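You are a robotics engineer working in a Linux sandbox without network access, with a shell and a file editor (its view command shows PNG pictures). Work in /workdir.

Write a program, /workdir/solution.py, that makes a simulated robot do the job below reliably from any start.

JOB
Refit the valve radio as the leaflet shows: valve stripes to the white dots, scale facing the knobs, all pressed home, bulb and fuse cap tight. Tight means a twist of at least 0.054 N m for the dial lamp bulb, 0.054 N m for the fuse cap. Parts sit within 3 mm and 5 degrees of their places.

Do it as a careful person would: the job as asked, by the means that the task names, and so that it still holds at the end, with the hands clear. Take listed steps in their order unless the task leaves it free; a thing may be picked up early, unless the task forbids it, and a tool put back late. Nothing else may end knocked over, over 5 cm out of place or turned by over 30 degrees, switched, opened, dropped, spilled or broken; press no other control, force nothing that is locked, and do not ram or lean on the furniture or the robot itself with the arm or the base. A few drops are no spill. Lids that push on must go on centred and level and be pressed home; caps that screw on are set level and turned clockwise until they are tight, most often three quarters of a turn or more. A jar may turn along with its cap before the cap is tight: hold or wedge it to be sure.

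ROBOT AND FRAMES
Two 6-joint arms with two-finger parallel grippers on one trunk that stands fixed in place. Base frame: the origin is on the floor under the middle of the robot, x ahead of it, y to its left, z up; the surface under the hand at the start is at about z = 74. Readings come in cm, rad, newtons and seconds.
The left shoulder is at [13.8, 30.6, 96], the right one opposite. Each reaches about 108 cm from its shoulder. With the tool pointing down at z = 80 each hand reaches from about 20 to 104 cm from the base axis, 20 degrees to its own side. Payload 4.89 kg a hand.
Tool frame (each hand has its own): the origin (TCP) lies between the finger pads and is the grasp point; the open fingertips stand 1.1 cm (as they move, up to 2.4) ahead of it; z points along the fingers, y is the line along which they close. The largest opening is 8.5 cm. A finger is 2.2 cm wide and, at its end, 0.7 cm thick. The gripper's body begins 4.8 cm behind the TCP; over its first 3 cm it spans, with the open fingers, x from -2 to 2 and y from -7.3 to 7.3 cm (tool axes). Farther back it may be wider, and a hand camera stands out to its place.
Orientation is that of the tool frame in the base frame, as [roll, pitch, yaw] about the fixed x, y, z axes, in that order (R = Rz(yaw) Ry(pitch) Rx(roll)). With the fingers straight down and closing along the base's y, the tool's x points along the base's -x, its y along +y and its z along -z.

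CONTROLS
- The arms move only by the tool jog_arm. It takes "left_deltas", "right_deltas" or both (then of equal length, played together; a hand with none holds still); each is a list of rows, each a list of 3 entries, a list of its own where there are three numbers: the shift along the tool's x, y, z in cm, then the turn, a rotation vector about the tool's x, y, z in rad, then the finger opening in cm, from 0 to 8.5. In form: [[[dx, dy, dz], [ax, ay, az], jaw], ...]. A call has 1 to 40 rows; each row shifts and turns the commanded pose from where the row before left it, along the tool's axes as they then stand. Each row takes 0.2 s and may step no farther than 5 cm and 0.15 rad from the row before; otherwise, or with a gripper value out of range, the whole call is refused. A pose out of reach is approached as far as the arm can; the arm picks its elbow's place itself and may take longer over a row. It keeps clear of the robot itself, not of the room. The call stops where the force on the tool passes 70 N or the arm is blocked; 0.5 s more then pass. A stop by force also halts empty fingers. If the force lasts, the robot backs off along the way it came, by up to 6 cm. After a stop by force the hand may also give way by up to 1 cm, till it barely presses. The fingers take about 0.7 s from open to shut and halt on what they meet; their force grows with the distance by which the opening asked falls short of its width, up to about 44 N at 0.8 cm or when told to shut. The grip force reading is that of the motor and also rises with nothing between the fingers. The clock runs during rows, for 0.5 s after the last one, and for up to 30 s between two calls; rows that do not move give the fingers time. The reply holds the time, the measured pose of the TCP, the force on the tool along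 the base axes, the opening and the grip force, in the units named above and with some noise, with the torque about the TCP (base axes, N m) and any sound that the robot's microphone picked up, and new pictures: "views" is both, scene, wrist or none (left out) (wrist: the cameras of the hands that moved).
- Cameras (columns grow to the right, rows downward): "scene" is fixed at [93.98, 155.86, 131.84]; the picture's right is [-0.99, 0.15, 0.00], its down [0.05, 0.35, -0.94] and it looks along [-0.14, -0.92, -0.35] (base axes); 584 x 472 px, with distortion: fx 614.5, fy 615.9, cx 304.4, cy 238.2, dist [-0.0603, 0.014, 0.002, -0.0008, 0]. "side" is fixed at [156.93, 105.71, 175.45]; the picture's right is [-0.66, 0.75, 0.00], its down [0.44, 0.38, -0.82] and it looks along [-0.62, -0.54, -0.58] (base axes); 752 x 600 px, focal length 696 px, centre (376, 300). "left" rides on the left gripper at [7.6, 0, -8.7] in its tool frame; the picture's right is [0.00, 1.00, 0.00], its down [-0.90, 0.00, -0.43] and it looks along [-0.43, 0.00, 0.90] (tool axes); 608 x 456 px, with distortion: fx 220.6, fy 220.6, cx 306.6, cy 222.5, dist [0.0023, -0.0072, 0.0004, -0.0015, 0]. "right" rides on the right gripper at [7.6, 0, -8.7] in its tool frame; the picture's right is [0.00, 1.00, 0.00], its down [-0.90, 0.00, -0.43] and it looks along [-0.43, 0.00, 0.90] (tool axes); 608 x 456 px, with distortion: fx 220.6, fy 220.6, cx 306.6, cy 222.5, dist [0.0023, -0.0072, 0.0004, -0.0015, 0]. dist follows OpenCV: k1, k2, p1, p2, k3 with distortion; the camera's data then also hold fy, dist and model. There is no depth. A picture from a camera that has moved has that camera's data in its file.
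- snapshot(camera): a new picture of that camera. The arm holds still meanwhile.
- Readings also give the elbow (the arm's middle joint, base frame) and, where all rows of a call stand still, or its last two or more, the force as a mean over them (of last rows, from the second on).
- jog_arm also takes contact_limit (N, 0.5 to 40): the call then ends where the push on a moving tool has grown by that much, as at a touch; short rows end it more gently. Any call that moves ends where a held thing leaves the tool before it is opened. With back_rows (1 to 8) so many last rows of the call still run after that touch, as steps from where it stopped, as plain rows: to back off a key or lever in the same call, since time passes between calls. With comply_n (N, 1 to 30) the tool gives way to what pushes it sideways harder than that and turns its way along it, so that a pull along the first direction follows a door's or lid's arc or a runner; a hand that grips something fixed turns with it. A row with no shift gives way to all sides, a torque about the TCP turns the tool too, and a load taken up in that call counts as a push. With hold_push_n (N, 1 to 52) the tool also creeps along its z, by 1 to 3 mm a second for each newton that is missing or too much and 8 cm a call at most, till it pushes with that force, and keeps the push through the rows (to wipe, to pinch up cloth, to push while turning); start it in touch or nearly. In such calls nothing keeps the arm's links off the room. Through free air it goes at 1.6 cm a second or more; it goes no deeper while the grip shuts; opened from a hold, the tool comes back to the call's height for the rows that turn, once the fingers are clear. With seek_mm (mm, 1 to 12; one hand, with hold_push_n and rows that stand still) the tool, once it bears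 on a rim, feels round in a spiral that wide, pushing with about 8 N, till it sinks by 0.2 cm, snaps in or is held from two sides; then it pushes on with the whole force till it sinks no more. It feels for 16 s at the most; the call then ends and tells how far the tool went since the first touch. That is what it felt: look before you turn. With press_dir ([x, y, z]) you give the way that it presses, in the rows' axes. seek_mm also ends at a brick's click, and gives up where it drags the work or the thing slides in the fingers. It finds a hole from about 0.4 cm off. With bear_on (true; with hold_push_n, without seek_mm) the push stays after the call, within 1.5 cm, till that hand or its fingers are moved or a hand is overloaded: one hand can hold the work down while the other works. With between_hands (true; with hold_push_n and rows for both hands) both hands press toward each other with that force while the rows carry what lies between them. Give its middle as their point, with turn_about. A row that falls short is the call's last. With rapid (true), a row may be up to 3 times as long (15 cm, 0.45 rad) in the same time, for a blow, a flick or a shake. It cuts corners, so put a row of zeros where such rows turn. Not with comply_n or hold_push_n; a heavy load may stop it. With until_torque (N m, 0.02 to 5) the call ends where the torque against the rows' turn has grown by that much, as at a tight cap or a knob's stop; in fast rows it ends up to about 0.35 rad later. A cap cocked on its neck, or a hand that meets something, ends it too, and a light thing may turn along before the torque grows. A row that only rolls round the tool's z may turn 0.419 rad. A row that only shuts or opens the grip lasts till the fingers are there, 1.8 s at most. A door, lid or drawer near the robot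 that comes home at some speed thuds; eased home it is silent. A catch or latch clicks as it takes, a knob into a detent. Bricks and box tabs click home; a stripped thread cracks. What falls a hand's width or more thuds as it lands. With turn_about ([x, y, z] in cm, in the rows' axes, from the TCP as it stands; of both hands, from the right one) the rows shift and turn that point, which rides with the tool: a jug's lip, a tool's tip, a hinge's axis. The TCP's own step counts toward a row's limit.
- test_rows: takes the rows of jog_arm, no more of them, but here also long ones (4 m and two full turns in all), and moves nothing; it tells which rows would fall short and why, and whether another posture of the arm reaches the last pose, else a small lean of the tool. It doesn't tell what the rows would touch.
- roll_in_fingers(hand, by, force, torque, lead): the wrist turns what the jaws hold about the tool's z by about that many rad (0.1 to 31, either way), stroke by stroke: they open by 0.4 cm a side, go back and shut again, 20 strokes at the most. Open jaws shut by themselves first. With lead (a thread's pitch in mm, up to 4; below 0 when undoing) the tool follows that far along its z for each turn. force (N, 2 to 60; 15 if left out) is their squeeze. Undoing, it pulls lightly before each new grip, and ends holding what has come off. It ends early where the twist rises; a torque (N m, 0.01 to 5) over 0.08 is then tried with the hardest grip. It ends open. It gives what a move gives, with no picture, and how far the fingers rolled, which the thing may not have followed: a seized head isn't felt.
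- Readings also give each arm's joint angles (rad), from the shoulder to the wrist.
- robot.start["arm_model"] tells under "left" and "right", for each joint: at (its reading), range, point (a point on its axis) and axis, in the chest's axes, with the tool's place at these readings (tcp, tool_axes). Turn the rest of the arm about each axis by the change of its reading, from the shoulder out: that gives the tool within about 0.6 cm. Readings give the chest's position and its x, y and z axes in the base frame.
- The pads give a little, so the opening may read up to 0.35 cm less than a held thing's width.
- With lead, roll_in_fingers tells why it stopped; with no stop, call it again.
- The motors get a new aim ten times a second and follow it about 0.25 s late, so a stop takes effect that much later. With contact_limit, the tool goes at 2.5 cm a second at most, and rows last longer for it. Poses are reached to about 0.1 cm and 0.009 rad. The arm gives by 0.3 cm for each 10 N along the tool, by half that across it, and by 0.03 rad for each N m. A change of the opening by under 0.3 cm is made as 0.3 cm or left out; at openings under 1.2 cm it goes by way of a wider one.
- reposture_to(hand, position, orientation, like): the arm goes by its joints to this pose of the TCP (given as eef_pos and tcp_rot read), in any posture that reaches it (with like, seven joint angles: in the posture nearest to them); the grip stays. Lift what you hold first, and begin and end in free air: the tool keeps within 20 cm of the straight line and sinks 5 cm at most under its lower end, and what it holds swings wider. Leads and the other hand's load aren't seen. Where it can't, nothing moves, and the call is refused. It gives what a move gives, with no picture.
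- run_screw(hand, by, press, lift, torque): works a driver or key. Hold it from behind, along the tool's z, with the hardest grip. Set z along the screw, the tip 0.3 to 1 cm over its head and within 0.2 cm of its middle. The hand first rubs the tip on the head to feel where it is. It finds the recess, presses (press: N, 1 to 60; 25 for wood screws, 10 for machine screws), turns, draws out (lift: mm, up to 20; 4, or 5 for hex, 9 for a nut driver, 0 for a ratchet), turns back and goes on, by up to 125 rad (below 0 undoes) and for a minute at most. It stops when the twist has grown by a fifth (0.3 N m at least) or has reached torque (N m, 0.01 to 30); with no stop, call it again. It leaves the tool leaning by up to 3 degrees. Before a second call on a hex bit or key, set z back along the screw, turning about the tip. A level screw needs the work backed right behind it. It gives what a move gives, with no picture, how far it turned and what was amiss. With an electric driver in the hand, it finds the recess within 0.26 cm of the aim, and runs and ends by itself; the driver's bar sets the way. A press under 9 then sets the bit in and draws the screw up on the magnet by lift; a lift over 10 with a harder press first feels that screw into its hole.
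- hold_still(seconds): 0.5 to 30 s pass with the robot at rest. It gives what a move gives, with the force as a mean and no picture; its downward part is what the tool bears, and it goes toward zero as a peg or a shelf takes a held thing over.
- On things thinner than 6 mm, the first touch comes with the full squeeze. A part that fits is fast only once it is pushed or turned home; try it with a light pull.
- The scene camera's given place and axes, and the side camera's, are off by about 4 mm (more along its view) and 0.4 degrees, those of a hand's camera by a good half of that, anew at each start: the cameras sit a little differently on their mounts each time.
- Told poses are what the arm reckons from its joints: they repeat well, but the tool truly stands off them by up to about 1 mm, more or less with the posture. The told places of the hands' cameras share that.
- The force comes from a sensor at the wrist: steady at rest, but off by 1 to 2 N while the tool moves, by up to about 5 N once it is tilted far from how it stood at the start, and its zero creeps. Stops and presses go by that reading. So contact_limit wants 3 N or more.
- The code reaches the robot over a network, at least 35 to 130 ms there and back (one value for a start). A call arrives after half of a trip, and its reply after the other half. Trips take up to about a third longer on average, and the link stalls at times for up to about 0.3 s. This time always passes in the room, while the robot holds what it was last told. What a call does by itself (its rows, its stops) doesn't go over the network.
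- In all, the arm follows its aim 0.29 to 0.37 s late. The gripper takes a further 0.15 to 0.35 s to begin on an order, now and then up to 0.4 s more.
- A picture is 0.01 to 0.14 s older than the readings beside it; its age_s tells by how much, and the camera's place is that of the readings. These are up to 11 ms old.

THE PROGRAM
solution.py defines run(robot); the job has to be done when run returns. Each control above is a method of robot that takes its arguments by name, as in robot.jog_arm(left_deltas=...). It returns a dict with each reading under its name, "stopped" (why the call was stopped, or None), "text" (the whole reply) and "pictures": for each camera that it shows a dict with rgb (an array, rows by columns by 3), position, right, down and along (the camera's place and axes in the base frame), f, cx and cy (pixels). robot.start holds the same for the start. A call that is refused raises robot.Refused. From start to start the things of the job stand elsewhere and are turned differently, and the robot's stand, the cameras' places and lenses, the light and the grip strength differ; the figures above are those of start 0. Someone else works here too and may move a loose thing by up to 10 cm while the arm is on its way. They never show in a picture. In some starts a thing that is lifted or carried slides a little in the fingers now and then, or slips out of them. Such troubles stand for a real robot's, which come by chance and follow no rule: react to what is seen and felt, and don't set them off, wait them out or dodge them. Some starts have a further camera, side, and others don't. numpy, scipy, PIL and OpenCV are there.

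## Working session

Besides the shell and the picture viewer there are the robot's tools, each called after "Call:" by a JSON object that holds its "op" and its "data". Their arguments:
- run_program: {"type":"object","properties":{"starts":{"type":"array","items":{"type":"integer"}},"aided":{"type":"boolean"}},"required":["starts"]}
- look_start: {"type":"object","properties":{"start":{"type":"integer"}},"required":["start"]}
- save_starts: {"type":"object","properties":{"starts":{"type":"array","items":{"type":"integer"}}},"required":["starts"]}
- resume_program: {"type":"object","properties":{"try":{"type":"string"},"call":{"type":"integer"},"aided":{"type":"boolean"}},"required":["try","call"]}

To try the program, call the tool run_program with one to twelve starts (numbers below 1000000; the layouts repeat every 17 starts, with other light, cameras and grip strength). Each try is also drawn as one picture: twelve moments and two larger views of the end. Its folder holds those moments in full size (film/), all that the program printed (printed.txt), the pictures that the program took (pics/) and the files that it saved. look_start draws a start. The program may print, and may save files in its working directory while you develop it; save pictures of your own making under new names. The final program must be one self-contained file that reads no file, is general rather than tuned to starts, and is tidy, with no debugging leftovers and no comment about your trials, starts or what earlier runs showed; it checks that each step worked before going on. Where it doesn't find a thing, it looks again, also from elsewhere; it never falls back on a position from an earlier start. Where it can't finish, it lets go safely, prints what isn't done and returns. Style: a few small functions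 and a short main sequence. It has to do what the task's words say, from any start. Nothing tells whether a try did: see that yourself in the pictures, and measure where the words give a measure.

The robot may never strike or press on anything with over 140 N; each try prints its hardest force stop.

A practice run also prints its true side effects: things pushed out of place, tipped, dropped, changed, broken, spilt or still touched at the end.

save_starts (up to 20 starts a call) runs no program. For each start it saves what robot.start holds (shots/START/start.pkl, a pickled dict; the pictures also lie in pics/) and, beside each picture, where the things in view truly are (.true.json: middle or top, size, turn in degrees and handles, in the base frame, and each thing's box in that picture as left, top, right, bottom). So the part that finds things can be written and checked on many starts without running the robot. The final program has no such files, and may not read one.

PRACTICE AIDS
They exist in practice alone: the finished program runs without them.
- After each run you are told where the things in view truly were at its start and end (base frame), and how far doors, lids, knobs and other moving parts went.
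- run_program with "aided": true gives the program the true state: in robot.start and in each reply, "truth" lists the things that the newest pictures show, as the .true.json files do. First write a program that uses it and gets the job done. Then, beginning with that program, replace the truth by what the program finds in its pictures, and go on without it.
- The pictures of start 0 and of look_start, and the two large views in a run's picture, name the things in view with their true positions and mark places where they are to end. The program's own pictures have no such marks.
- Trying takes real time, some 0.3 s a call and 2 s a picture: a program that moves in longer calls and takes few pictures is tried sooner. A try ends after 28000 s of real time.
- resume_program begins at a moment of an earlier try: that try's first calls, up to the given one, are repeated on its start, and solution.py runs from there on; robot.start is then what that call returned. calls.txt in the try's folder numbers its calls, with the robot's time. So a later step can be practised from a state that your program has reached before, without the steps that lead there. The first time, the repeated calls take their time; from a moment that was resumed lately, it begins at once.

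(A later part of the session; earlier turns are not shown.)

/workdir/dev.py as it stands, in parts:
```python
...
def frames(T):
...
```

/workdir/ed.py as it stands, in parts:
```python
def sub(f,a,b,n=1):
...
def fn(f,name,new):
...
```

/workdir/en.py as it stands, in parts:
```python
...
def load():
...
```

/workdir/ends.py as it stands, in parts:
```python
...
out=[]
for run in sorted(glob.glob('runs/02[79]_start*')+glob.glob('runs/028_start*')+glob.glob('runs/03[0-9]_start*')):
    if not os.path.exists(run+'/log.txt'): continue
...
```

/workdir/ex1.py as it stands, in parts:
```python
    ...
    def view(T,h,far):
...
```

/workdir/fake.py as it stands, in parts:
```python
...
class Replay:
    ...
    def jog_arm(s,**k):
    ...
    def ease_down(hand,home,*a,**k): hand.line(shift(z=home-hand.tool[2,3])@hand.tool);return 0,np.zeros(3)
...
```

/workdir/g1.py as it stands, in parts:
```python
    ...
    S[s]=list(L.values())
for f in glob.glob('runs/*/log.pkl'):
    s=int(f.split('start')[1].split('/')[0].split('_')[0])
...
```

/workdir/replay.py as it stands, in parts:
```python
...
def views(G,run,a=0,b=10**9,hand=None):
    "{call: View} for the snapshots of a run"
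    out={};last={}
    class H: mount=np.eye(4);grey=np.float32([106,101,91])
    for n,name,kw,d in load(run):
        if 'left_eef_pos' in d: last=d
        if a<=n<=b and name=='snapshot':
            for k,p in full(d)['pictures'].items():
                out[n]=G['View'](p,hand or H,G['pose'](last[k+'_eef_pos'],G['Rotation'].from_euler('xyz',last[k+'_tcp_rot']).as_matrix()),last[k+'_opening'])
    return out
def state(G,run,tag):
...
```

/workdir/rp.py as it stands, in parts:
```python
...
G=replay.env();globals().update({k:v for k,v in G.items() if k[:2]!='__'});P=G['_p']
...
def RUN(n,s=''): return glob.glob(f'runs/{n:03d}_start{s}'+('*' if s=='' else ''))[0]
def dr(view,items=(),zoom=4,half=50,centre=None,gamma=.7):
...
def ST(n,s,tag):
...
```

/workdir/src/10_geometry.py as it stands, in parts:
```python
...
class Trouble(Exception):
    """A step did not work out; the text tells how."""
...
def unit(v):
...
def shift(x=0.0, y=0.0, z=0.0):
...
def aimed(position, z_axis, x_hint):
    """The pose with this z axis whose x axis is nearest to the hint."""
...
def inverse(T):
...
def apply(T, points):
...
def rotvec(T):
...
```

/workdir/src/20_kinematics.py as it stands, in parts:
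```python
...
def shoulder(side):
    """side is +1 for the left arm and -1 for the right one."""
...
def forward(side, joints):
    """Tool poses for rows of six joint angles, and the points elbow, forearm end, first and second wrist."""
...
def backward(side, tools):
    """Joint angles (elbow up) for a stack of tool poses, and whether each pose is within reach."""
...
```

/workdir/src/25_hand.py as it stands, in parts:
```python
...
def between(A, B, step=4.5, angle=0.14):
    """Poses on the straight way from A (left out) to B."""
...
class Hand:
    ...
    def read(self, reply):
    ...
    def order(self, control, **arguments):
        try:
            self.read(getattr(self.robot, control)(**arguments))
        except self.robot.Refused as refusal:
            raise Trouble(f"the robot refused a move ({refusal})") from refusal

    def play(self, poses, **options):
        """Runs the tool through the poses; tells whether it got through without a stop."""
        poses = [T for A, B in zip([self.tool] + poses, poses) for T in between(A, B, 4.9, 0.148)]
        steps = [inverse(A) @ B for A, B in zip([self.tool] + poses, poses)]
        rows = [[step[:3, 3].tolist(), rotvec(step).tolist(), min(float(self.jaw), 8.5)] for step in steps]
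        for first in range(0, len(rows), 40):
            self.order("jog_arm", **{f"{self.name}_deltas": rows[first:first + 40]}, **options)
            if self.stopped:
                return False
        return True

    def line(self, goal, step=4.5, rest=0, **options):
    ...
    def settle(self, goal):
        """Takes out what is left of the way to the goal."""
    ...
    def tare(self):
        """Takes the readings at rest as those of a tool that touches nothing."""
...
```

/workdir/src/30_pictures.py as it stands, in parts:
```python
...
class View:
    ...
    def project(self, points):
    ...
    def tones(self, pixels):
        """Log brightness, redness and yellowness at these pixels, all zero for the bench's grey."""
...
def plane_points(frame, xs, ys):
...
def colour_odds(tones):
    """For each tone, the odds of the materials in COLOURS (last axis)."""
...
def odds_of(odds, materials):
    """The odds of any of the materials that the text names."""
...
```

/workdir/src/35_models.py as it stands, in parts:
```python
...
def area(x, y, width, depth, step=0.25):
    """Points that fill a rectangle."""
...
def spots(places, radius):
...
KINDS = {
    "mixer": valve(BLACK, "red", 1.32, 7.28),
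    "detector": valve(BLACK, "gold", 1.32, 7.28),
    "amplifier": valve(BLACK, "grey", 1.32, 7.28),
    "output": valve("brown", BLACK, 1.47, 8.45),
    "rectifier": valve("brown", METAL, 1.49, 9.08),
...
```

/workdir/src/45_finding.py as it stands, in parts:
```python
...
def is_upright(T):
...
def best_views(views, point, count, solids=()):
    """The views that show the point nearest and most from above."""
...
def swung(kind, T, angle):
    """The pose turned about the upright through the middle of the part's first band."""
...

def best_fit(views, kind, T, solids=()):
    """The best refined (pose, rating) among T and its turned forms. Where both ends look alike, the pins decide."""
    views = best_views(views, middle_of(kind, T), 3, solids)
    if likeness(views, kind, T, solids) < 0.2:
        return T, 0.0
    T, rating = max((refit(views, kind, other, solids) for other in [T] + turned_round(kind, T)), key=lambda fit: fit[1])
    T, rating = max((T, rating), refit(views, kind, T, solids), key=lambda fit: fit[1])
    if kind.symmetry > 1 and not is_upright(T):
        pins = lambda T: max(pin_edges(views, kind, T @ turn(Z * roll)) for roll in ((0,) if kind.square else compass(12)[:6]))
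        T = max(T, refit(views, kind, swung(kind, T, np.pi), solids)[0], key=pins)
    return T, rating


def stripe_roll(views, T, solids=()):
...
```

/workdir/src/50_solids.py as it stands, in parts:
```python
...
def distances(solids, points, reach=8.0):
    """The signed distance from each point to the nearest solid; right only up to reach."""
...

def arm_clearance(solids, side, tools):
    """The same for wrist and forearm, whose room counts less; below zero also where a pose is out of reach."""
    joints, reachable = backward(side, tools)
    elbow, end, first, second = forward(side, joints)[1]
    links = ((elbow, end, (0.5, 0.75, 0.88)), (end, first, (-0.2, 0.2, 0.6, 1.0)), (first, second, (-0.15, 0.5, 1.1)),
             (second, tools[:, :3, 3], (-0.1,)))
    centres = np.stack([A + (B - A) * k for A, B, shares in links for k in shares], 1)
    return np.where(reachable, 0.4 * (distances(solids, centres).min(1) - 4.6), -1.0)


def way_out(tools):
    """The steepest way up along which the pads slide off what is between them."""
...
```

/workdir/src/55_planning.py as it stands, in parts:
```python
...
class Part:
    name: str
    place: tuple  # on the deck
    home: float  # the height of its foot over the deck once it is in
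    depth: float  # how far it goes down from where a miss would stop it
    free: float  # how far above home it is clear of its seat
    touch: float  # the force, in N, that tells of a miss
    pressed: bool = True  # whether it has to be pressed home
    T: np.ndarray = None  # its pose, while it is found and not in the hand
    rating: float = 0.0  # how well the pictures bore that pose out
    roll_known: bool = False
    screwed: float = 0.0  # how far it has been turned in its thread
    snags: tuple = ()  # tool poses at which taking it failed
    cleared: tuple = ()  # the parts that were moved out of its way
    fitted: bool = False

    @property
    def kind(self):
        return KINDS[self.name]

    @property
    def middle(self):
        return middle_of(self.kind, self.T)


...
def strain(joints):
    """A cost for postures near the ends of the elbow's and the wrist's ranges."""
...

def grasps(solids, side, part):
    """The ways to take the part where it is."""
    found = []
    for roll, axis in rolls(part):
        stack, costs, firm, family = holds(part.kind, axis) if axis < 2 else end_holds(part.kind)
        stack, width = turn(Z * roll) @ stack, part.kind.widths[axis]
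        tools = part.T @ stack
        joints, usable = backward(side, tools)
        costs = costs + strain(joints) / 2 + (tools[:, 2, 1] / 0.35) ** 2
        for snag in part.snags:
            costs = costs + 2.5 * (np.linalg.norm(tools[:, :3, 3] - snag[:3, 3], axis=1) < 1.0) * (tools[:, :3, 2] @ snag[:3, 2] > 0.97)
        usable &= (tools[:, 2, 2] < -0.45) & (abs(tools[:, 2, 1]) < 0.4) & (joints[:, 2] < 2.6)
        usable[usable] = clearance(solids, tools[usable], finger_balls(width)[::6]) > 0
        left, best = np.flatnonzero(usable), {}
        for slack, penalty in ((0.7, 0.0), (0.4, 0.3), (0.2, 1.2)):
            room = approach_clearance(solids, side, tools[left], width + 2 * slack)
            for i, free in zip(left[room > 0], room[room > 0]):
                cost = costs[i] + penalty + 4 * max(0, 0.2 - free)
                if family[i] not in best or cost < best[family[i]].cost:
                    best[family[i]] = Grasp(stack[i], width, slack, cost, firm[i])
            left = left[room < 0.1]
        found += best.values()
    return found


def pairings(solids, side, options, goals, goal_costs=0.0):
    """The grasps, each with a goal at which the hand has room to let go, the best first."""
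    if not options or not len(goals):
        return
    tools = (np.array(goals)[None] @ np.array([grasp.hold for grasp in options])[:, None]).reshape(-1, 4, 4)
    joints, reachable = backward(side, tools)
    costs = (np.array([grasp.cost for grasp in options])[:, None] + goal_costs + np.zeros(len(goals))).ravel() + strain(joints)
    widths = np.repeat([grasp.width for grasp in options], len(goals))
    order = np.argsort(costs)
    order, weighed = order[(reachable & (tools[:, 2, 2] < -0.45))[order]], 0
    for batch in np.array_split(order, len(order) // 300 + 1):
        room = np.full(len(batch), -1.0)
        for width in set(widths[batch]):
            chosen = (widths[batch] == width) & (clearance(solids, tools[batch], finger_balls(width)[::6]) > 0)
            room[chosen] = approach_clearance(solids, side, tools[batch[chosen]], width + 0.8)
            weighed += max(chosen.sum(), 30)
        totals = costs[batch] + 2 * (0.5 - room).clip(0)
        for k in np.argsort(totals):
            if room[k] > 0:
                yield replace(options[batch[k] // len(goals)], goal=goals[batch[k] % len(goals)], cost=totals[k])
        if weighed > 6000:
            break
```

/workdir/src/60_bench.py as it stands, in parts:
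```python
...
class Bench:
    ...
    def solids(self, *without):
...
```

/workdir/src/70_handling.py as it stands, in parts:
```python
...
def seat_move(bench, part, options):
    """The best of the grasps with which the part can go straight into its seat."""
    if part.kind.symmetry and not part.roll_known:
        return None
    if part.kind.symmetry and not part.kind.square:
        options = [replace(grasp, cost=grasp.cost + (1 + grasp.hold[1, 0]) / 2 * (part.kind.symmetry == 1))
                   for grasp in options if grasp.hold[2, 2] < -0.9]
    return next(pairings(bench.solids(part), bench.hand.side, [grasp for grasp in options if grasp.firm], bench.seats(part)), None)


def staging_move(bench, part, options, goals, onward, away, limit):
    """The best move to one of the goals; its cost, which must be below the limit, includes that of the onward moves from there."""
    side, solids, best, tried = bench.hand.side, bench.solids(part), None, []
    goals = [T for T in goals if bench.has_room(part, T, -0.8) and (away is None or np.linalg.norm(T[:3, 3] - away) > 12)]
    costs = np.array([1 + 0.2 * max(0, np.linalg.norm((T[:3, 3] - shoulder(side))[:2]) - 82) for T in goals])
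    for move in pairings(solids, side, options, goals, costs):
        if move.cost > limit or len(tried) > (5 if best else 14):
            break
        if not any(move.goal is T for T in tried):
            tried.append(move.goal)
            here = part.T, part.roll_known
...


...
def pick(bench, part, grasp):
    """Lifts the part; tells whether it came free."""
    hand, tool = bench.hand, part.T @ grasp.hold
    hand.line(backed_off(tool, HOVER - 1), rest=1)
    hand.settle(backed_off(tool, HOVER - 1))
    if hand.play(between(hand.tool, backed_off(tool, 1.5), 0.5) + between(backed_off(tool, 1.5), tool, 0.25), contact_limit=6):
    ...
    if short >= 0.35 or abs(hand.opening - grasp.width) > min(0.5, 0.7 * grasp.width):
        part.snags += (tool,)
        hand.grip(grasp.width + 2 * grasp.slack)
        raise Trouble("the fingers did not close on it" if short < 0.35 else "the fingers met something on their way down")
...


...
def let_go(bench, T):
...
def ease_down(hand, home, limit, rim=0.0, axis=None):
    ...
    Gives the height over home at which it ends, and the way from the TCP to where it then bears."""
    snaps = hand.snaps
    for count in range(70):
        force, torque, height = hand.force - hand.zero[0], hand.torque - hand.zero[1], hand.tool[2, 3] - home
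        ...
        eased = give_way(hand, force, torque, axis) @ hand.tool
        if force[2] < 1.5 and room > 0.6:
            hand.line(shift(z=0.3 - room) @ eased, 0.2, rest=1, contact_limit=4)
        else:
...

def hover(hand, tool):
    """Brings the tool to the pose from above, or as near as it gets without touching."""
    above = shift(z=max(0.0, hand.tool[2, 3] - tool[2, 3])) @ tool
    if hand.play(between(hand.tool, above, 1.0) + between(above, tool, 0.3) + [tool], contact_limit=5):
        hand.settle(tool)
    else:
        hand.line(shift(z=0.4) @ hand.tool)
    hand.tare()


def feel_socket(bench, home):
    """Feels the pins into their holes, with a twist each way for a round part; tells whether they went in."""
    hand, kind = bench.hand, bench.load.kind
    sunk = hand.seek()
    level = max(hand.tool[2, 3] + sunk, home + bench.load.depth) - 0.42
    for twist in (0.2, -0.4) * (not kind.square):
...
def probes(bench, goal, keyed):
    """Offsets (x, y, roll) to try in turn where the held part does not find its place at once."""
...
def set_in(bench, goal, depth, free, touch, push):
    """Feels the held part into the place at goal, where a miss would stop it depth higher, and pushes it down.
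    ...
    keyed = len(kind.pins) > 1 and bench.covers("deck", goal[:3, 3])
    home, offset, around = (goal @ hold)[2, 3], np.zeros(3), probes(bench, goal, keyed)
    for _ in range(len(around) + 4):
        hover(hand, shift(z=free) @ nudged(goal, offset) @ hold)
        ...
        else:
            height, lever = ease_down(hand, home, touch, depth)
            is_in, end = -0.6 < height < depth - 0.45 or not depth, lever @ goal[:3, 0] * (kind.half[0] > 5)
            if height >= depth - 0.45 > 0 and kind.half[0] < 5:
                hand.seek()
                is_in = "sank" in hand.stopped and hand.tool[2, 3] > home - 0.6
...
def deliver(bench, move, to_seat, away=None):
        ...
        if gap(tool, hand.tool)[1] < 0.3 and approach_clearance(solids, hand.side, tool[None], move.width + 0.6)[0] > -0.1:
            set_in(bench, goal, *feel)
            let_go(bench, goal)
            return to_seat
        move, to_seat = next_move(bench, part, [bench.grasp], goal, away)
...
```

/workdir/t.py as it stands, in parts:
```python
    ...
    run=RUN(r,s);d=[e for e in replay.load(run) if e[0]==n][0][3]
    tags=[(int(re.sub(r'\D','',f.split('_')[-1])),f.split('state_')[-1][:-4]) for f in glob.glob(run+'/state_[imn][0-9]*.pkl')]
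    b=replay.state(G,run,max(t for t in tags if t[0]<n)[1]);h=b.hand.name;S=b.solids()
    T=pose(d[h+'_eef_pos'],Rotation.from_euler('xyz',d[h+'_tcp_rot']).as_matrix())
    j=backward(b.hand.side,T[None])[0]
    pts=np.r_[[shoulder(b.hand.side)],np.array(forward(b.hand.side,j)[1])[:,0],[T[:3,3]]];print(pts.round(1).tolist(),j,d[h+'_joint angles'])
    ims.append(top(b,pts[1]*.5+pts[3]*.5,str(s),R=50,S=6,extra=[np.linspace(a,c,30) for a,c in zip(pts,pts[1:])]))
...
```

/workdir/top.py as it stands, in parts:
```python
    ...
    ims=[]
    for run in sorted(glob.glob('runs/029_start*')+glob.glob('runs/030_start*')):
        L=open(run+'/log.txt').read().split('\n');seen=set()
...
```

View /workdir/v/a.png

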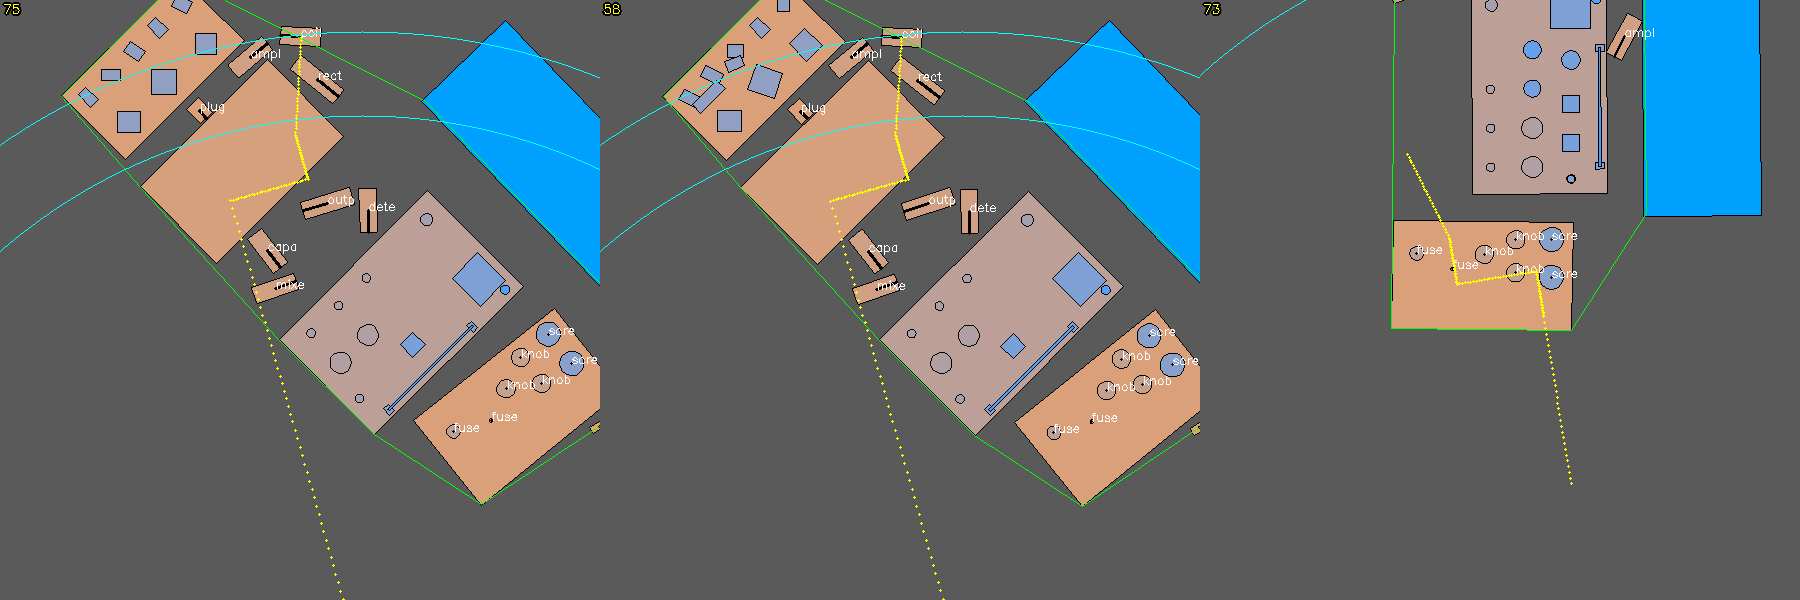

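```bash
cd /workdir; cat > armd.py <<'EOF'
from rp import *
import re,os
R=[]
for run in sorted(glob.glob('runs/029_start*')+glob.glob('runs/03[0-9]_start*')):
    if not os.path.exists(run+'/log.pkl'): continue
    log=[(n,a,k,dict(d,pictures={})) for n,a,k,d in replay.load(run)];_load=replay.load;replay.load=lambda r:log
    tags=sorted((int(re.sub(r'\D','',f.split('_')[-1])),f.split('state_')[-1][:-4]) for f in glob.glob(run+'/state_[imn][0-9]*.pkl'))
    for (a,tag),(e,_) in zip(tags,tags[1:]+[(10**6,0)]):
        try: b=replay.state(G,run,tag)
        except Exception: continue
        h=b.hand.name;side=b.hand.side;S=b.solids()
        E=[(n,d) for n,_,_,d in log if a<n<=e and h+'_eef_pos' in d]
        if not E: continue
        J=np.array([np.delete(d[h+'_joint angles'],2) for n,d in E]);tools,(el,en,fi,se)=forward(side,J)
        ac=unit(fi-en);sh=shoulder(side)
        P_=[sh+13.8*ac+(el-sh)*k for k in (.4,.55,.7,.85,1)]+[el+ac*k for k in (19,7,0,-3)]+[el+(en-el)*k for k in np.arange(.1,1.01,.1)]+[en+ac*k for k in (-3,4,8,13.4,16)]+[fi+(se-fi)*k for k in (-.3,.5,1,1.3)]+[se+tools[:,:3,2]*k for k in (-3,4)]
        D=distances(S,np.stack(P_,1),20)
        for (n,d),x in zip(E,D): R.append((run[5:],n,'leant' in d['text'] or 'blocked' in d['text'],x))
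    replay.load=_load
pickle.dump(R,open('v/armd.pkl','wb'))
names=['u.4','u.55','u.7','u.85','u1','e19','e7','e0','e-3']+['f%.1f'%k for k in np.arange(.1,1.01,.1)]+['w-3','w4','w8','w13','w16','l-.3','l.5','l1','l1.3','t-3','t4']
hit={(r,n+k) for r,n,c,x in R if c for k in range(-2,4)}
F=[r for r in R if (r[0],r[1]) not in hit and not (r[0]=='032_start77' and 1060<r[1]<1530)];D=np.array([r[3] for r in F])
C=[[r for r in R if r[0].endswith(s) and r[1]==n][0][3] for s,n in (('58',264),('75',329),('73',724),('77',1069))]
for i,nm in enumerate(names):
    o=np.argsort(D[:,i]);seen=[]
    for k in o:
        if F[k][0] not in [s[0] for s in seen]: seen.append((F[k][0],F[k][1],D[k,i]))
        if len(seen)==3: break
    print('%5s'%nm,'contact',np.round([c[i] for c in C],1),'free',*['%s:%d %.1f'%(s[0][-2:],s[1],s[2]) for s in seen])
EOF
time python armd.py 2>&1 | tail -32
```

```text
  u.4 contact [20. 20. 20. 20.] free 73:68 17.7 56:56 18.1 77:64 18.3
 u.55 contact [18.3 18.4 20.  20. ] free 56:56 15.8 73:68 16.3 43:608 16.8
  u.7 contact [13.  13.1 20.  20. ] free 58:261 13.2 75:344 13.2 43:608 14.3
 u.85 contact [ 9.1  9.3 20.  20. ] free 58:261 9.4 75:344 9.5 43:608 13.8
   u1 contact [ 8.8  8.9 20.  20. ] free 58:261 9.1 75:344 9.1 43:608 12.2
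  e19 contact [ 8.2  8.4 20.  20. ] free 58:261 8.6 75:344 8.6 43:608 11.1
   e7 contact [12.4 12.3 20.  20. ] free 75:1075 11.9 58:261 12.5 73:1170 13.1
   e0 contact [18.1 18.  20.  20. ] free 73:1170 13.5 77:719 14.4 43:608 15.2
  e-3 contact [20. 20. 20. 20.] free 73:1170 13.9 77:719 15.0 43:608 16.9
 f0.1 contact [18.4 18.5 20.  18.9] free 73:1170 10.4 77:718 11.7 43:608 12.8
 f0.2 contact [17.  17.2 20.  15.6] free 73:1170 8.2 77:719 8.9 43:608 10.3
 f0.3 contact [15.6 15.8 20.  12.7] free 77:718 7.1 73:1169 7.4 43:608 8.8
 f0.4 contact [14.8 15.  20.  10.3] free 77:718 7.0 73:1169 7.2 43:608 8.6
 f0.5 contact [14.8 15.1 20.   8.9] free 77:718 6.9 73:1169 7.1 79:979 9.1
 f0.6 contact [14.7 15.1 20.   9. ] free 77:718 5.2 73:1169 7.0 79:979 8.4
 f0.7 contact [14.  14.4 18.   8. ] free 77:719 4.5 73:1169 7.1 43:1000 7.9
 f0.8 contact [12.8 13.3 14.1  6.2] free 77:718 6.1 73:1169 7.2 38:1360 8.6
 f0.9 contact [12.2 12.7 10.3  6. ] free 77:1060 6.4 81:1020 7.6 43:1022 8.3
 f1.0 contact [11.4 12.   6.5  7.6] free 84:822 6.5 83:184 6.6 81:1020 6.6
  w-3 contact [11.4 12.   6.5  7.7] free 73:1179 5.1 56:904 5.2 84:822 6.5
   w4 contact [11.4 12.   7.8  6.5] free 79:804 5.3 73:1169 5.6 81:811 6.5
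   w8 contact [11.4 12.  10.6  7.2] free 73:1170 4.9 79:804 5.1 83:286 5.9
  w13 contact [11.4 12.  11.6 10.4] free 81:811 4.7 83:286 5.4 73:1179 5.5
  w16 contact [11.6 12.2 11.8 12.4] free 81:811 2.3 76:964 5.0 79:1091 5.3
 l-.3 contact [ 9.3  9.8 10.5  8.5] free 79:1091 3.5 83:286 3.6 76:964 3.7
  l.5 contact [14.6 15.3 14.5 13.1] free 81:811 5.3 83:286 5.5 79:804 6.3
   l1 contact [17.9 18.6 17.8 16.2] free 43:282 6.8 77:287 7.4 72:434 7.7
 l1.3 contact [19.8 20.  19.9 18.4] free 43:282 4.6 72:434 4.7 63:100 5.7
  t-3 contact [20.  20.  20.  18.3] free 43:282 6.3 77:287 7.5 72:434 7.7
   t4 contact [14.9 15.6 15.  13.9] free 79:996 6.1 63:100 6.1 81:811 6.2
real	0m17.317s
user	0m16.047s
sys	0m0.837s
```

```bash
cd /workdir; cat > t.py <<'EOF'
from rp import *
import re
for r,s,n in ((32,77,718),(32,77,719),(32,73,1179),(32,73,1170),(31,56,904),(32,79,804),(32,81,811),(32,83,286),(32,84,822),(32,83,184),(32,79,1091),(29,43,282),(32,72,434),(32,79,996)):
    run=RUN(r,s);log=replay.load(run);_l=replay.load;replay.load=lambda r:log
    d=[e for e in log if e[0]<=n and 'left_eef_pos' in e[3]][-1][3]
    tags=[(int(re.sub(r'\D','',f.split('_')[-1])),f.split('state_')[-1][:-4]) for f in glob.glob(run+'/state_[imn][0-9]*.pkl')]
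    b=replay.state(G,run,max(t for t in tags if t[0]<n)[1]);h=b.hand.name;S=b.solids();replay.load=_l
    tools,(el,en,fi,se)=forward(b.hand.side,np.delete(d[h+'_joint angles'],2)[None])
    out=[]
    for nm,A,B in (('fore',el,en),('w',en,fi),('l',fi,se),('t',se,se+8*tools[:,:3,2])):
        k=np.linspace(0,1,41)[:,None];pts=A+(B-A)*k
        ds=np.array([distances([x],pts,20) for x in S]);i,j=np.unravel_index(ds.argmin(),ds.shape)
        out.append('%s %.1f@%.2f %s'%(nm,ds.min(),k[j,0],(2*S[i][1]).round(1)))
    print(s,n,*out)
EOF
python t.py 2>&1 | tail -14
```

```text
77 718 fore 4.5@0.70 [3.  3.  9.1] w 9.7@0.00 [2. 2. 2.] l 10.5@1.00 [2.8 2.8 7.3] t 6.8@1.00 [2.8 2.8 7.3]
77 719 fore 4.5@0.70 [3.  3.  9.1] w 9.7@0.00 [2. 2. 2.] l 10.5@1.00 [2.8 2.8 7.3] t 6.8@1.00 [2.8 2.8 7.3]
73 1179 fore 7.5@1.00 [43.  30.5  3.5] w 4.9@0.78 [ 1.5  1.5 10. ] l 5.5@0.00 [ 1.5  1.5 10. ] t 13.4@0.53 [ 1.5  1.5 10. ]
73 1170 fore 7.5@0.30 [19.8  0.4 10. ] w 4.8@0.70 [ 1.5  1.5 10. ] l 5.9@0.00 [ 1.5  1.5 10. ] t 13.4@0.53 [ 1.5  1.5 10. ]
56 904 fore 7.6@1.00 [2.8 2.8 7.3] w 7.6@0.00 [2.8 2.8 7.3] l 11.7@0.00 [2.2 2.2 2.4] t 14.7@1.00 [1.9 2.9 6. ]
79 804 fore 7.5@1.00 [ 1.5  1.5 10. ] w 5.0@0.45 [ 1.5  1.5 10. ] l 5.4@0.18 [19.8  0.4 10. ] t 6.9@0.88 [19.8  0.4 10. ]
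81 811 fore 8.5@1.00 [6.1 6.6 5.1] w 4.7@1.00 [19.8  0.4 10. ] l 4.7@0.00 [19.8  0.4 10. ] t 6.0@0.70 [ 1.5  1.5 10. ]
83 286 fore 9.7@0.90 [2. 2. 2.] w 5.4@0.88 [6.1 6.6 5.1] l 5.4@0.00 [6.1 6.6 5.1] t 6.2@0.65 [ 1.5  1.5 10. ]
84 822 fore 6.5@1.00 [2.7 2.  6. ] w 6.5@0.00 [2.7 2.  6. ] l 6.5@0.00 [2.7 2.  6. ] t 8.0@1.00 [35.  22.5  6.6]
83 184 fore 6.6@1.00 [2.3 2.3 6. ] w 6.6@0.00 [2.3 2.3 6. ] l 6.6@0.00 [2.3 2.3 6. ] t 8.6@1.00 [2.9 2.9 8.4]
79 1091 fore 10.3@0.83 [ 1.5  1.5 10. ] w 6.2@1.00 [19.8  0.4 10. ] l 6.2@0.00 [19.8  0.4 10. ] t 14.3@1.00 [18.  30.   4.4]
43 282 fore 8.7@1.00 [43.  30.5  3.5] w 8.6@0.08 [43.  30.5  3.5] l 6.8@1.00 [43.  30.5  3.5] t 6.8@0.00 [43.  30.5  3.5]
72 434 fore 19.4@0.35 [ 1.5  1.5 10. ] w 17.6@0.93 [43.  30.5  3.5] l 7.7@1.00 [43.  30.5  3.5] t 7.6@0.58 [43.  30.5  3.5]
79 996 fore 10.8@0.98 [19.8  0.4 10. ] w 9.6@0.60 [19.8  0.4 10. ] l 7.9@0.75 [19.8  0.4 10. ] t 5.6@0.88 [19.8  0.4 10. ]
```

```bash
cd /workdir; awk '$1>690 && $1<735' runs/032_start77/log.txt | cut -c1-150 | grep -v "^      " | head -12; cat > t.py <<'EOF'
from rp import *
import re
for r,s,n in ((32,77,718),(32,77,1069),(32,77,1284),(32,73,724),(32,73,1170),(32,84,822),(32,83,184),(31,58,264),(32,75,344)):
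    run=RUN(r,s);log=replay.load(run);_l=replay.load;replay.load=lambda r:log
    d=[e for e in log if e[0]<=n and 'left_eef_pos' in e[3]][-1][3]
    tags=[(int(re.sub(r'\D','',f.split('_')[-1])),f.split('state_')[-1][:-4]) for f in glob.glob(run+'/state_[imn][0-9]*.pkl')]
    b=replay.state(G,run,max(t for t in tags if t[0]<n)[1]);h=b.hand.name;S=b.solids();replay.load=_l
    tools,(el,en,fi,se)=forward(b.hand.side,np.delete(d[h+'_joint angles'],2)[None])
    el,en,fi=el[0],en[0],fi[0];ac=unit(fi-en);A,B=(el,en) if s not in (58,75) else (shoulder(1)+13.8*ac,el+13.8*ac)
    al=unit(B-A);up=np.cross(ac,al);up*=np.sign(up[2]);print(s,n,'len %.1f'%np.linalg.norm(B-A))
    for T,half,rd in S:
        pts=apply(T,area(0,0,2*half[0],2*half[1],.3)+Z*half[2] if not rd else spots([(0,0)],half[0])+Z*half[2])
        loc=(pts-A)@np.c_[al,ac,up];dd=np.hypot(np.hypot(*loc[:,1:].T),(loc[:,0]-np.linalg.norm(B-A)).clip(0))
        if dd.min()<(7.6 if s not in (58,75) else 9.5): print('   ',(2*half).round(1),'d %.1f'%dd.min(),'along,across,up',loc[dd.argmin()].round(1),'max up',loc[loc[:,2].argmax()].round(1),loc[loc[:,1].argmin()].round(1),loc[loc[:,1].argmax()].round(1))
EOF
python t.py 2>&1 | tail -30
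```

```text
 691 1341s c 98   pick -> True open 2.83
 692 1345s c 98   measure_load 
 693 1345s c 98     stripe_roll -> None
 693 1345s c 98   measure_load -> hold change [-0.04 -0.01  0.01] [-0.06  0.23 -0.  ] deck [0.02 0.07 0.  ] err[ 0.03  0.06 -0.03] tyaw-175.0 ttilt0
 693 1345s c 98   set_in ('(72.19 -45.85 77.35 up yaw94 tilt0.0)', [1.25, 1.65, 8.0, 27.0])
 696 1366s c 98     Hand.seek -> sunk 0.45 at [ 72.21 -45.63  85.62] 
 696 1366s c 98     feel_socket -> True H 0.38 (72.13 -45.91 77.73 up yaw95 tilt0.4)
 701 1372s c 98         heard: snap
 704 1375s c 98     ease_down -> height -0.11 lever [ 0.16 -0.64] at [ 72.24 -45.6   85.13]
 706 1378s c 98 fit #9 mixer
 706 1378s c 98   inspect mixer
 710 1384s c 99     Bench.find_parts -> mixer (102.90 -57.28 75.49 ax105 el-2) r1.00 err[-0.04 -0.06 -0.02] tyaw101.0 ttilt92
77 718 len 39.2
    [ 1.5  1.5 10. ] d 7.1 along,across,up [15.8 -3.3 -6.3] max up [16.1 -3.9 -6.2] [15.3 -4.6 -6.4] [15.5 -3.1 -6.3]
    [19.8  0.4 10. ] d 6.9 along,across,up [13.8  4.1 -5.5] max up [13.8  4.1 -5.5] [13.4  4.1 -5.6] [11.3 23.8 -6.1]
    [2.9 2.9 8.4] d 7.2 along,across,up [25.2  4.5 -5.6] max up [26.4  6.2 -5.3] [25.2  4.5 -5.6] [24.8  7.4 -5.7]
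    [3.  3.  9.1] d 4.5 along,across,up [27.1 -0.3 -4.5] max up [27.1 -0.3 -4.5] [25.9 -2.  -4.8] [25.5  1.  -4.8]
77 1069 len 39.2
    [2.8 2.8 7.3] d 7.0 along,across,up [34.5  3.5 -6.1] max up [34.8  4.1 -5.9] [33.4  3.  -6.7] [33.8  5.8 -6.5]
    [2.8 2.8 7.3] d 6.7 along,across,up [33.7 -1.5 -6.5] max up [33.7 -2.3 -6.5] [32.3 -3.4 -7.3] [32.8 -0.6 -7. ]
    [4.  4.  6.7] d 6.1 along,across,up [34.2  2.7 -5.4] max up [35.   4.5 -5. ] [33.4  2.4 -5.9] [33.1  6.4 -6. ]
    [4.  4.  6.7] d 5.8 along,across,up [33.6 -0.9 -5.7] max up [33.9 -1.8 -5.6] [32.3 -4.  -6.5] [32.1  0.  -6.6]
77 1284 len 39.2
    [2.8 2.8 7.3] d 6.2 along,across,up [33.4  3.  -5.4] max up [33.7  3.6 -5.3] [32.2  2.5 -6.1] [32.7  5.3 -5.8]
    [2.8 2.8 7.3] d 6.2 along,across,up [32.5 -2.  -5.9] max up [32.5 -2.7 -5.9] [31.1 -3.9 -6.6] [31.5 -1.1 -6.4]
    [4.  4.  6.7] d 5.3 along,across,up [33.1  2.3 -4.8] max up [33.9  4.  -4.4] [32.2  1.9 -5.2] [32.   5.9 -5.4]
    [4.  4.  6.7] d 5.3 along,across,up [32.5 -1.3 -5.1] max up [32.8 -2.3 -5. ] [31.1 -4.5 -5.8] [30.9 -0.5 -5.9]
    [1.4 1.4 1.4] d 7.3 along,across,up [41.1  2.1 -6.7] max up [41.2  2.4 -6.6] [40.5  1.9 -7. ] [40.7  3.3 -6.9]
73 724 len 39.2
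    [4.  4.  6.7] d 7.5 along,across,up [46.2 -2.1  2. ] max up [46.9 -3.7  5.4] [46.4 -5.3  3.2] [46.6 -1.4  3.8]
    [4.  4.  6.7] d 6.5 along,across,up [45.5 -0.8 -1.3] max up [45.7 -2.6 -0.7] [45.2 -4.3 -2.9] [45.3 -0.3 -2.3]
73 1170 len 39.2
    [19.8  0.4 10. ] d 7.5 along,across,up [11.2  4.  -6.3] max up [30.6  7.4 -4.4] [11.2  4.  -6.3] [30.6  7.7 -4.4]
84 822 len 39.2
83 184 len 39.2
58 264 len 42.5
    [19.8  0.4 10. ] d 8.4 along,across,up [39.9  2.1 -8.2] max up [39.6  2.3 -8.1] [39.9  2.1 -8.2] [49.2 19.6 -8.3]
75 344 len 42.5
    [19.8  0.4 10. ] d 8.8 along,across,up [39.9  2.1 -8.5] max up [39.6  2.3 -8.5] [39.9  2.1 -8.5] [49.2 19.6 -8.8]
```

```bash
cd /workdir
cat > t.py <<'EOF'
from rp import *
ims=[]
for s in (72,76,69):
    run,b=ST(32,s,'end')
    V=replay.views(G,run,b and _n-45 if 0 else G['_R'].n-60,10**6,b.hand)
    c=apply(b.frames['deck'],(-14,-8,2.5))
    v=best_views(list(V.values()),c,2)
    ims+=[dr(x,[],4,38,c) for x in v]
cv2.imwrite('v/a.png',np.hstack(ims))
EOF
python t.py 2>&1 | tail -3; grep -n -B3 -A3 "pop" runs/029_start35/log.txt | cut -c1-160 | head -20
```

```text
616-2768 3902s c217     ease_down -> height 0.81 lever [ 0.26 -1.28] at [67.73 25.1  83.74]
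617-2791 3935s c217         heard: snap
618-2792 3936s c217     ease_down -> height -0.62 lever [-0.06 -1.08] at [67.89 24.79 82.32]
619:2793 3939s c217         heard: pop
620-2793 3939s c217     !! set_in it did not go in
621-2793 3939s c217   recover 
622-2795 3945s c218     measure_load 
```

View /workdir/v/a.png

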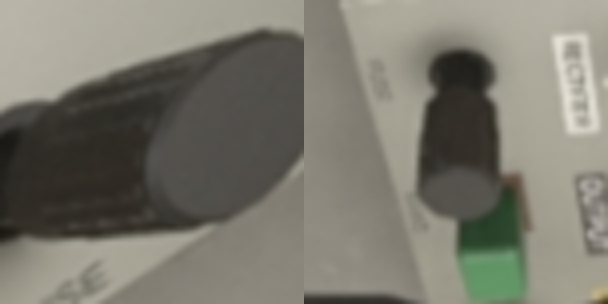

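```bash
cd /workdir; cat ed.py | head -30; cat > e.py <<'EOF'
from ed import *
fn('50','arm_clearance','''def arm_clearance(solids, side, tools):
    """The same for the arm's links, whose room counts less; below zero also where a pose is out of reach."""
    joints, reachable = backward(side, tools)
    elbow, end, first, second = forward(side, joints)[1]
    beside = elbow + first - end
    links = ((shoulder(side) + first - end, beside, 8.6, (0.7, 0.85)), (elbow, beside, 8.6, (0.3, 1.0, 1.4)),
             (elbow, end, 4.6, (0.3, 0.42, 0.54, 0.66, 0.77)), (elbow, end, 6.2, (0.87, 1.03)),
             (end, first, 4.6, (-0.2, 0.3, 0.65, 1.0)), (first, second, 4.6, (-0.15, 0.5, 1.1)), (second, tools[:, :3, 3], 4.6, (-0.1,)))
    centres, radii = zip(*[(A + (B - A) * share, radius) for A, B, radius, shares in links for share in shares])
    return np.where(reachable, 0.4 * (distances(solids, np.stack(centres, 1), 12) - radii).min(1), -1.0)
''')
sub('25','''            raise Trouble(f"the robot refused a move ({refusal})") from refusal
''','''            raise Trouble(f"the robot refused a move ({refusal})") from refusal
        if "leant on" in self.reply["text"]:
            self.read(self.robot.jog_arm(**self.rows([shift(z=1.5) @ self.tool])))
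            raise Trouble("the arm touched something")

    def rows(self, poses):
        steps = [inverse(A) @ B for A, B in zip([self.tool] + poses, poses)]
        return {f"{self.name}_deltas": [[step[:3, 3].tolist(), rotvec(step).tolist(), min(float(self.jaw), 8.5)] for step in steps]}
''')
sub('25','''        steps = [inverse(A) @ B for A, B in zip([self.tool] + poses, poses)]
        rows = [[step[:3, 3].tolist(), rotvec(step).tolist(), min(float(self.jaw), 8.5)] for step in steps]
        for first in range(0, len(rows), 40):
            self.order("jog_arm", **{f"{self.name}_deltas": rows[first:first + 40]}, **options)
''','''        rows = self.rows([self.tool] + poses)
        for first in range(0, len(rows), 40):
            self.order("jog_arm", **{self.deltas: rows[first:first + 40]}, **options)
''')
sub('25','''    def rows(self, poses):
        steps = [inverse(A) @ B for A, B in zip([self.tool] + poses, poses)]
        return {f"{self.name}_deltas": [[step[:3, 3].tolist(), rotvec(step).tolist(), min(float(self.jaw), 8.5)] for step in steps]}
''','''    def rows(self, poses):
        steps = [inverse(A) @ B for A, B in zip([self.tool] + poses, poses)]
        return [[step[:3, 3].tolist(), rotvec(step).tolist(), min(float(self.jaw), 8.5)] for step in steps]
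''')
sub('25','rows = self.rows([self.tool] + poses)','rows = self.rows(poses)')
sub('25','**{self.deltas: rows','**{f"{self.name}_deltas": rows')
sub('25','**self.rows([shift(z=1.5) @ self.tool])','**{f"{self.name}_deltas": self.rows([shift(z=1.5) @ self.tool])}')
fn('70','hover','''def hover(hand, tool):
    """Brings the tool to the pose from above, or as near as it gets without touching, and takes the force there as zero."""
    above = shift(z=max(0.0, hand.tool[2, 3] - tool[2, 3])) @ tool
    hand.tare()
    free = hand.force[2]
    if hand.play(between(hand.tool, above, 1.0) + between(above, tool, 0.3) + [tool], contact_limit=4):
        hand.settle(tool)
    else:
        hand.line(shift(z=0.4) @ hand.tool)
    hand.tare()
    for _ in range(3):
        if hand.force[2] > free + 1.2:
            hand.line(shift(z=0.3) @ hand.tool)
            hand.tare()
''')
sub('70','''    snaps = hand.snaps
    for count in range(70):''','''    snaps, untouched = hand.snaps, True
    for count in range(70):''')
sub('70','''        if force[2] < 1.5 and room > 0.6:
            hand.line(''','''        if untouched and force[2] < 1.5 and room > 0.6:
            untouched = hand.line(''')
sub('70','''            height, lever = ease_down(hand, home, touch, depth)
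            is_in, end = -0.6 < height < depth - 0.45 or not depth, lever @ goal[:3, 0] * (kind.half[0] > 5)
            if height >= depth - 0.45 > 0 and kind.half[0] < 5:
''','''            height, lever = ease_down(hand, home, touch, depth)
            is_in, end = -0.6 < height < depth - 0.45 or not depth or hand.snaps > snaps, lever @ goal[:3, 0] * (kind.half[0] > 5)
            if not is_in and height > 0 and kind.half[0] < 5:
''')
sub('70','''    home, offset, around = (goal @ hold)[2, 3], np.zeros(3), probes(bench, goal, keyed)
''','''    home, offset, around, snaps = (goal @ hold)[2, 3], np.zeros(3), probes(bench, goal, keyed), hand.snaps
''')
# snags
sub('55','''    snags: tuple = ()  # tool poses at which taking it failed''','''    tried: tuple = ()  # the tool poses that were used on it''')
sub('55','''        costs = costs + strain(joints) / 2 + (tools[:, 2, 1] / 0.35) ** 2
        for snag in part.snags:
            costs = costs + 2.5 * (np.linalg.norm(tools[:, :3, 3] - snag[:3, 3], axis=1) < 1.0) * (tools[:, :3, 2] @ snag[:3, 2] > 0.97)
''','''        costs = costs + strain(joints) / 2 + (tools[:, 2, 1] / 0.35) ** 2 + staleness(part, tools)
''')
sub('55','''def grasps(solids, side, part):''','''def staleness(part, tools):
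    """A cost for tool poses like those used on the part before, so that a failed attempt isn't just repeated."""
    return sum(2.5 * (np.linalg.norm(tools[:, :3, 3] - T[:3, 3], axis=1) < 1.0) * (tools[:, :3, 2] @ T[:3, 2] > 0.97) for T in part.tried)


def grasps(solids, side, part):''')
sub('55','def pairings(solids, side, options, goals, goal_costs=0.0):','def pairings(solids, side, part, options, goals, goal_costs=0.0):')
sub('55','''.ravel() + strain(joints)
''','''.ravel()
    costs += strain(joints) + staleness(part, tools)
''')
sub('70','pairings(bench.solids(part), bench.hand.side, [','pairings(bench.solids(part), bench.hand.side, part, [')
sub('70','pairings(solids, side, options, goals, costs)','pairings(solids, side, part, options, goals, costs)')
sub('70','''        part.snags += (tool,)
''','')
sub('70','''    hand, tool = bench.hand, part.T @ grasp.hold
''','''    hand, tool = bench.hand, part.T @ grasp.hold
    part.tried += (tool,)
''')
sub('70','''            set_in(bench, goal, *feel)
            let_go(bench, goal)
            return to_seat''','''            part.tried += (tool,)
            set_in(bench, goal, *feel)
            let_go(bench, goal)
            return to_seat''')
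# bulb
sub('45','''def best_fit(''','''def taper(views, T):
    """Above zero if the lying bulb's glass looks narrower toward its top than toward its base."""
    points = plane_points(aimed(apply(T, 1.9 * Z), Z, T[:3, 2]), np.linspace(-1.5, 1.5, 61), np.linspace(-1, 1, 41))
    amber = [odds_of(colour_odds(view.tones(view.project(points))), "amber gold ochre") for view in views]
    return -sum(cv2.moments(odds)["nu12"] for odds in amber)


def best_fit(''')
sub('45','''Where both ends look alike, the pins decide."""''','''Where both ends look alike, pins or taper decide."""''')
sub('45','''key=pins)
    return T, rating''','''key=pins)
    if kind is KINDS["bulb"] and not is_upright(T) and taper(views, T) < 0:
        T = swung(kind, T, np.pi)
    return T, rating''')
EOF
python e.py; cat > t.py <<'EOF'
from en import *
D=load()
print(np.sort([round(1000*taper(d['views'],d['T']),1) for d in D if d['name']=='bulb']))
print(np.sort([round(1000*taper(d['views'],swung(d['kind'],d['T'],np.pi+.2)),1) for d in D if d['name']=='bulb']))
d=D[433];print(P(d['T']),P(best_fit(d['views'],d['kind'],d['T'],d['solids'])[0]))
EOF
python t.py 2>&1 | tail; cat fk.sh; head -c 1500 fake.py
```

```text
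def sub(f,a,b,n=1):
    import glob
    f=glob.glob(f'/workdir/src/{f}*')[0] if f[0].isdigit() else f
    s=open(f).read();assert s.count(a)>=1,(f,a);assert n==0 or s.count(a)==n,(f,a,s.count(a));open(f,'w').write(s.replace(a,b))
def fn(f,name,new):
    "replace a top-level def (or a method if name starts with '.')"
    import glob,re
    f=glob.glob(f'/workdir/src/{f}*')[0];s=open(f).read()
    if name[0]=='.': m=re.search(r'^    def %s\(.*?(?=^    (def |@)|^\S|\Z)'%name[1:],s,re.S|re.M);tail='\n\n' if re.match(r'    \S',s[m.end():]) else '\n\n\n'
    else: m=re.search(r'^def %s\(.*?(?=^(def |@|class |# ---|[A-Z_]+ = )|\Z)'%name,s,re.S|re.M);tail='\n\n\n'
    open(f,'w').write(s[:m.start()]+(new.strip('\n')+tail if new else '')+s[m.end():])
[-4.9  2.5  2.5  2.6  2.6  2.7  2.7  2.8  3.   3.   3.   3.   3.1  3.4  3.5  3.7  3.7  3.8  3.9  4.   4.1  4.1  4.2  4.3  4.3  4.3  4.3  4.3  4.4  4.5  4.6  4.6  4.6  4.7  4.7  4.7  4.7  4.7  4.8  4.8  4.9  4.9  4.9
  4.9  5.   5.   5.   5.1  5.1  5.3  5.5  5.6  5.7  6.2  6.3]
[-6.  -5.6 -5.5 -5.1 -5.  -5.  -5.  -4.9 -4.8 -4.7 -4.6 -4.5 -4.4 -4.4 -4.3 -4.1 -4.1 -4.  -3.9 -3.9 -3.9 -3.6 -3.6 -3.6 -3.6 -3.4 -3.4 -3.4 -3.3 -3.2 -3.2 -3.2 -3.1 -3.1 -3.1 -3.  -2.9 -2.9 -2.8 -2.5 -2.2 -2.1 -2.
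 -2.  -1.9 -1.9 -1.9 -1.7 -1.7 -1.6 -1.5 -1.5 -1.4 -1.3  3.7]
(51.53 27.87 74.65 ax-165 el0) (47.93 27.14 74.65 ax8 el0)
export OMP_NUM_THREADS=1; timeout 1500 python fake.py 0 1 2 3 4 5 6 7 > v/o1.txt 2>&1 & 
timeout 1500 python fake.py 8 9 10 11 12 13 14 15 16 > v/o2.txt 2>&1; wait; cat v/o1.txt v/o2.txt | sed 's/!the [a-z ]* could not[a-z ]*,//g'
"kinematic dry run of the planning on the stored scenes"
from rp import *
import traceback
class Replay:
    class Refused(Exception): pass
    def __init__(s,side):
        s.T=aimed((60,40*side,116),-Z,-X);s.side=side;s.nm='left' if side>0 else 'right';s.jaw=8.5;s.t=0;s.bench=None;s.start=s.rep()
    def rep(s,stop=None):
        n=s.nm;return {'time':s.t,'stopped':stop,n+'_eef_pos':s.T[:3,3],n+'_tcp_rot':Rotation.from_matrix(s.T[:3,:3]).as_euler('xyz'),n+'_opening':s.jaw,n+'_grasp_force':0,n+'_wrist_force':np.zeros(3),n+'_torque':np.zeros(3),'pictures':{},'text':''}
    def jog_arm(s,**k):
        rows=k[s.nm+'_deltas'];assert 1<=len(rows)<=40
        for d,a,j in rows:
            assert np.linalg.norm(d)<=5 and np.linalg.norm(a)<=.15,(d,a)
            s.T=s.T@pose(d,Rotation.from_rotvec(a).as_matrix())
            if not backward(s.side,s.T[None])[1][0]: print('UNREACHABLE ROW',s.T[:3,3])
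            s.jaw=j if j>=s.width else s.width
            if j>=s.width: s.width=0
        s.t+=.2*len(rows)+.6
        return s.rep()
    width=0
    def hold_still(s,seconds): s.t+=seconds;return s.rep()
def go(s,quiet=True):
    d=pk(f'v/scene{s}.pkl');side=1 if d['deck'][1,3]>0 else -1
    F=Replay(side);R=G['_Rec'](F);G['_R']=R;hand=Hand(R,F.nm);b=Bench(hand);F.bench=b
    b.frames=dict(deck=d['deck'],rack=d['rack'],tray=d['tray'],spare=d['spare'],leaflet=d['leaf']);b.bystanders=[post(d['spare'],2.5,y,1.9,6) for y in(-9.2,0,9.2)]
    left=list(d['parts']);used=set()
    for p in b
```

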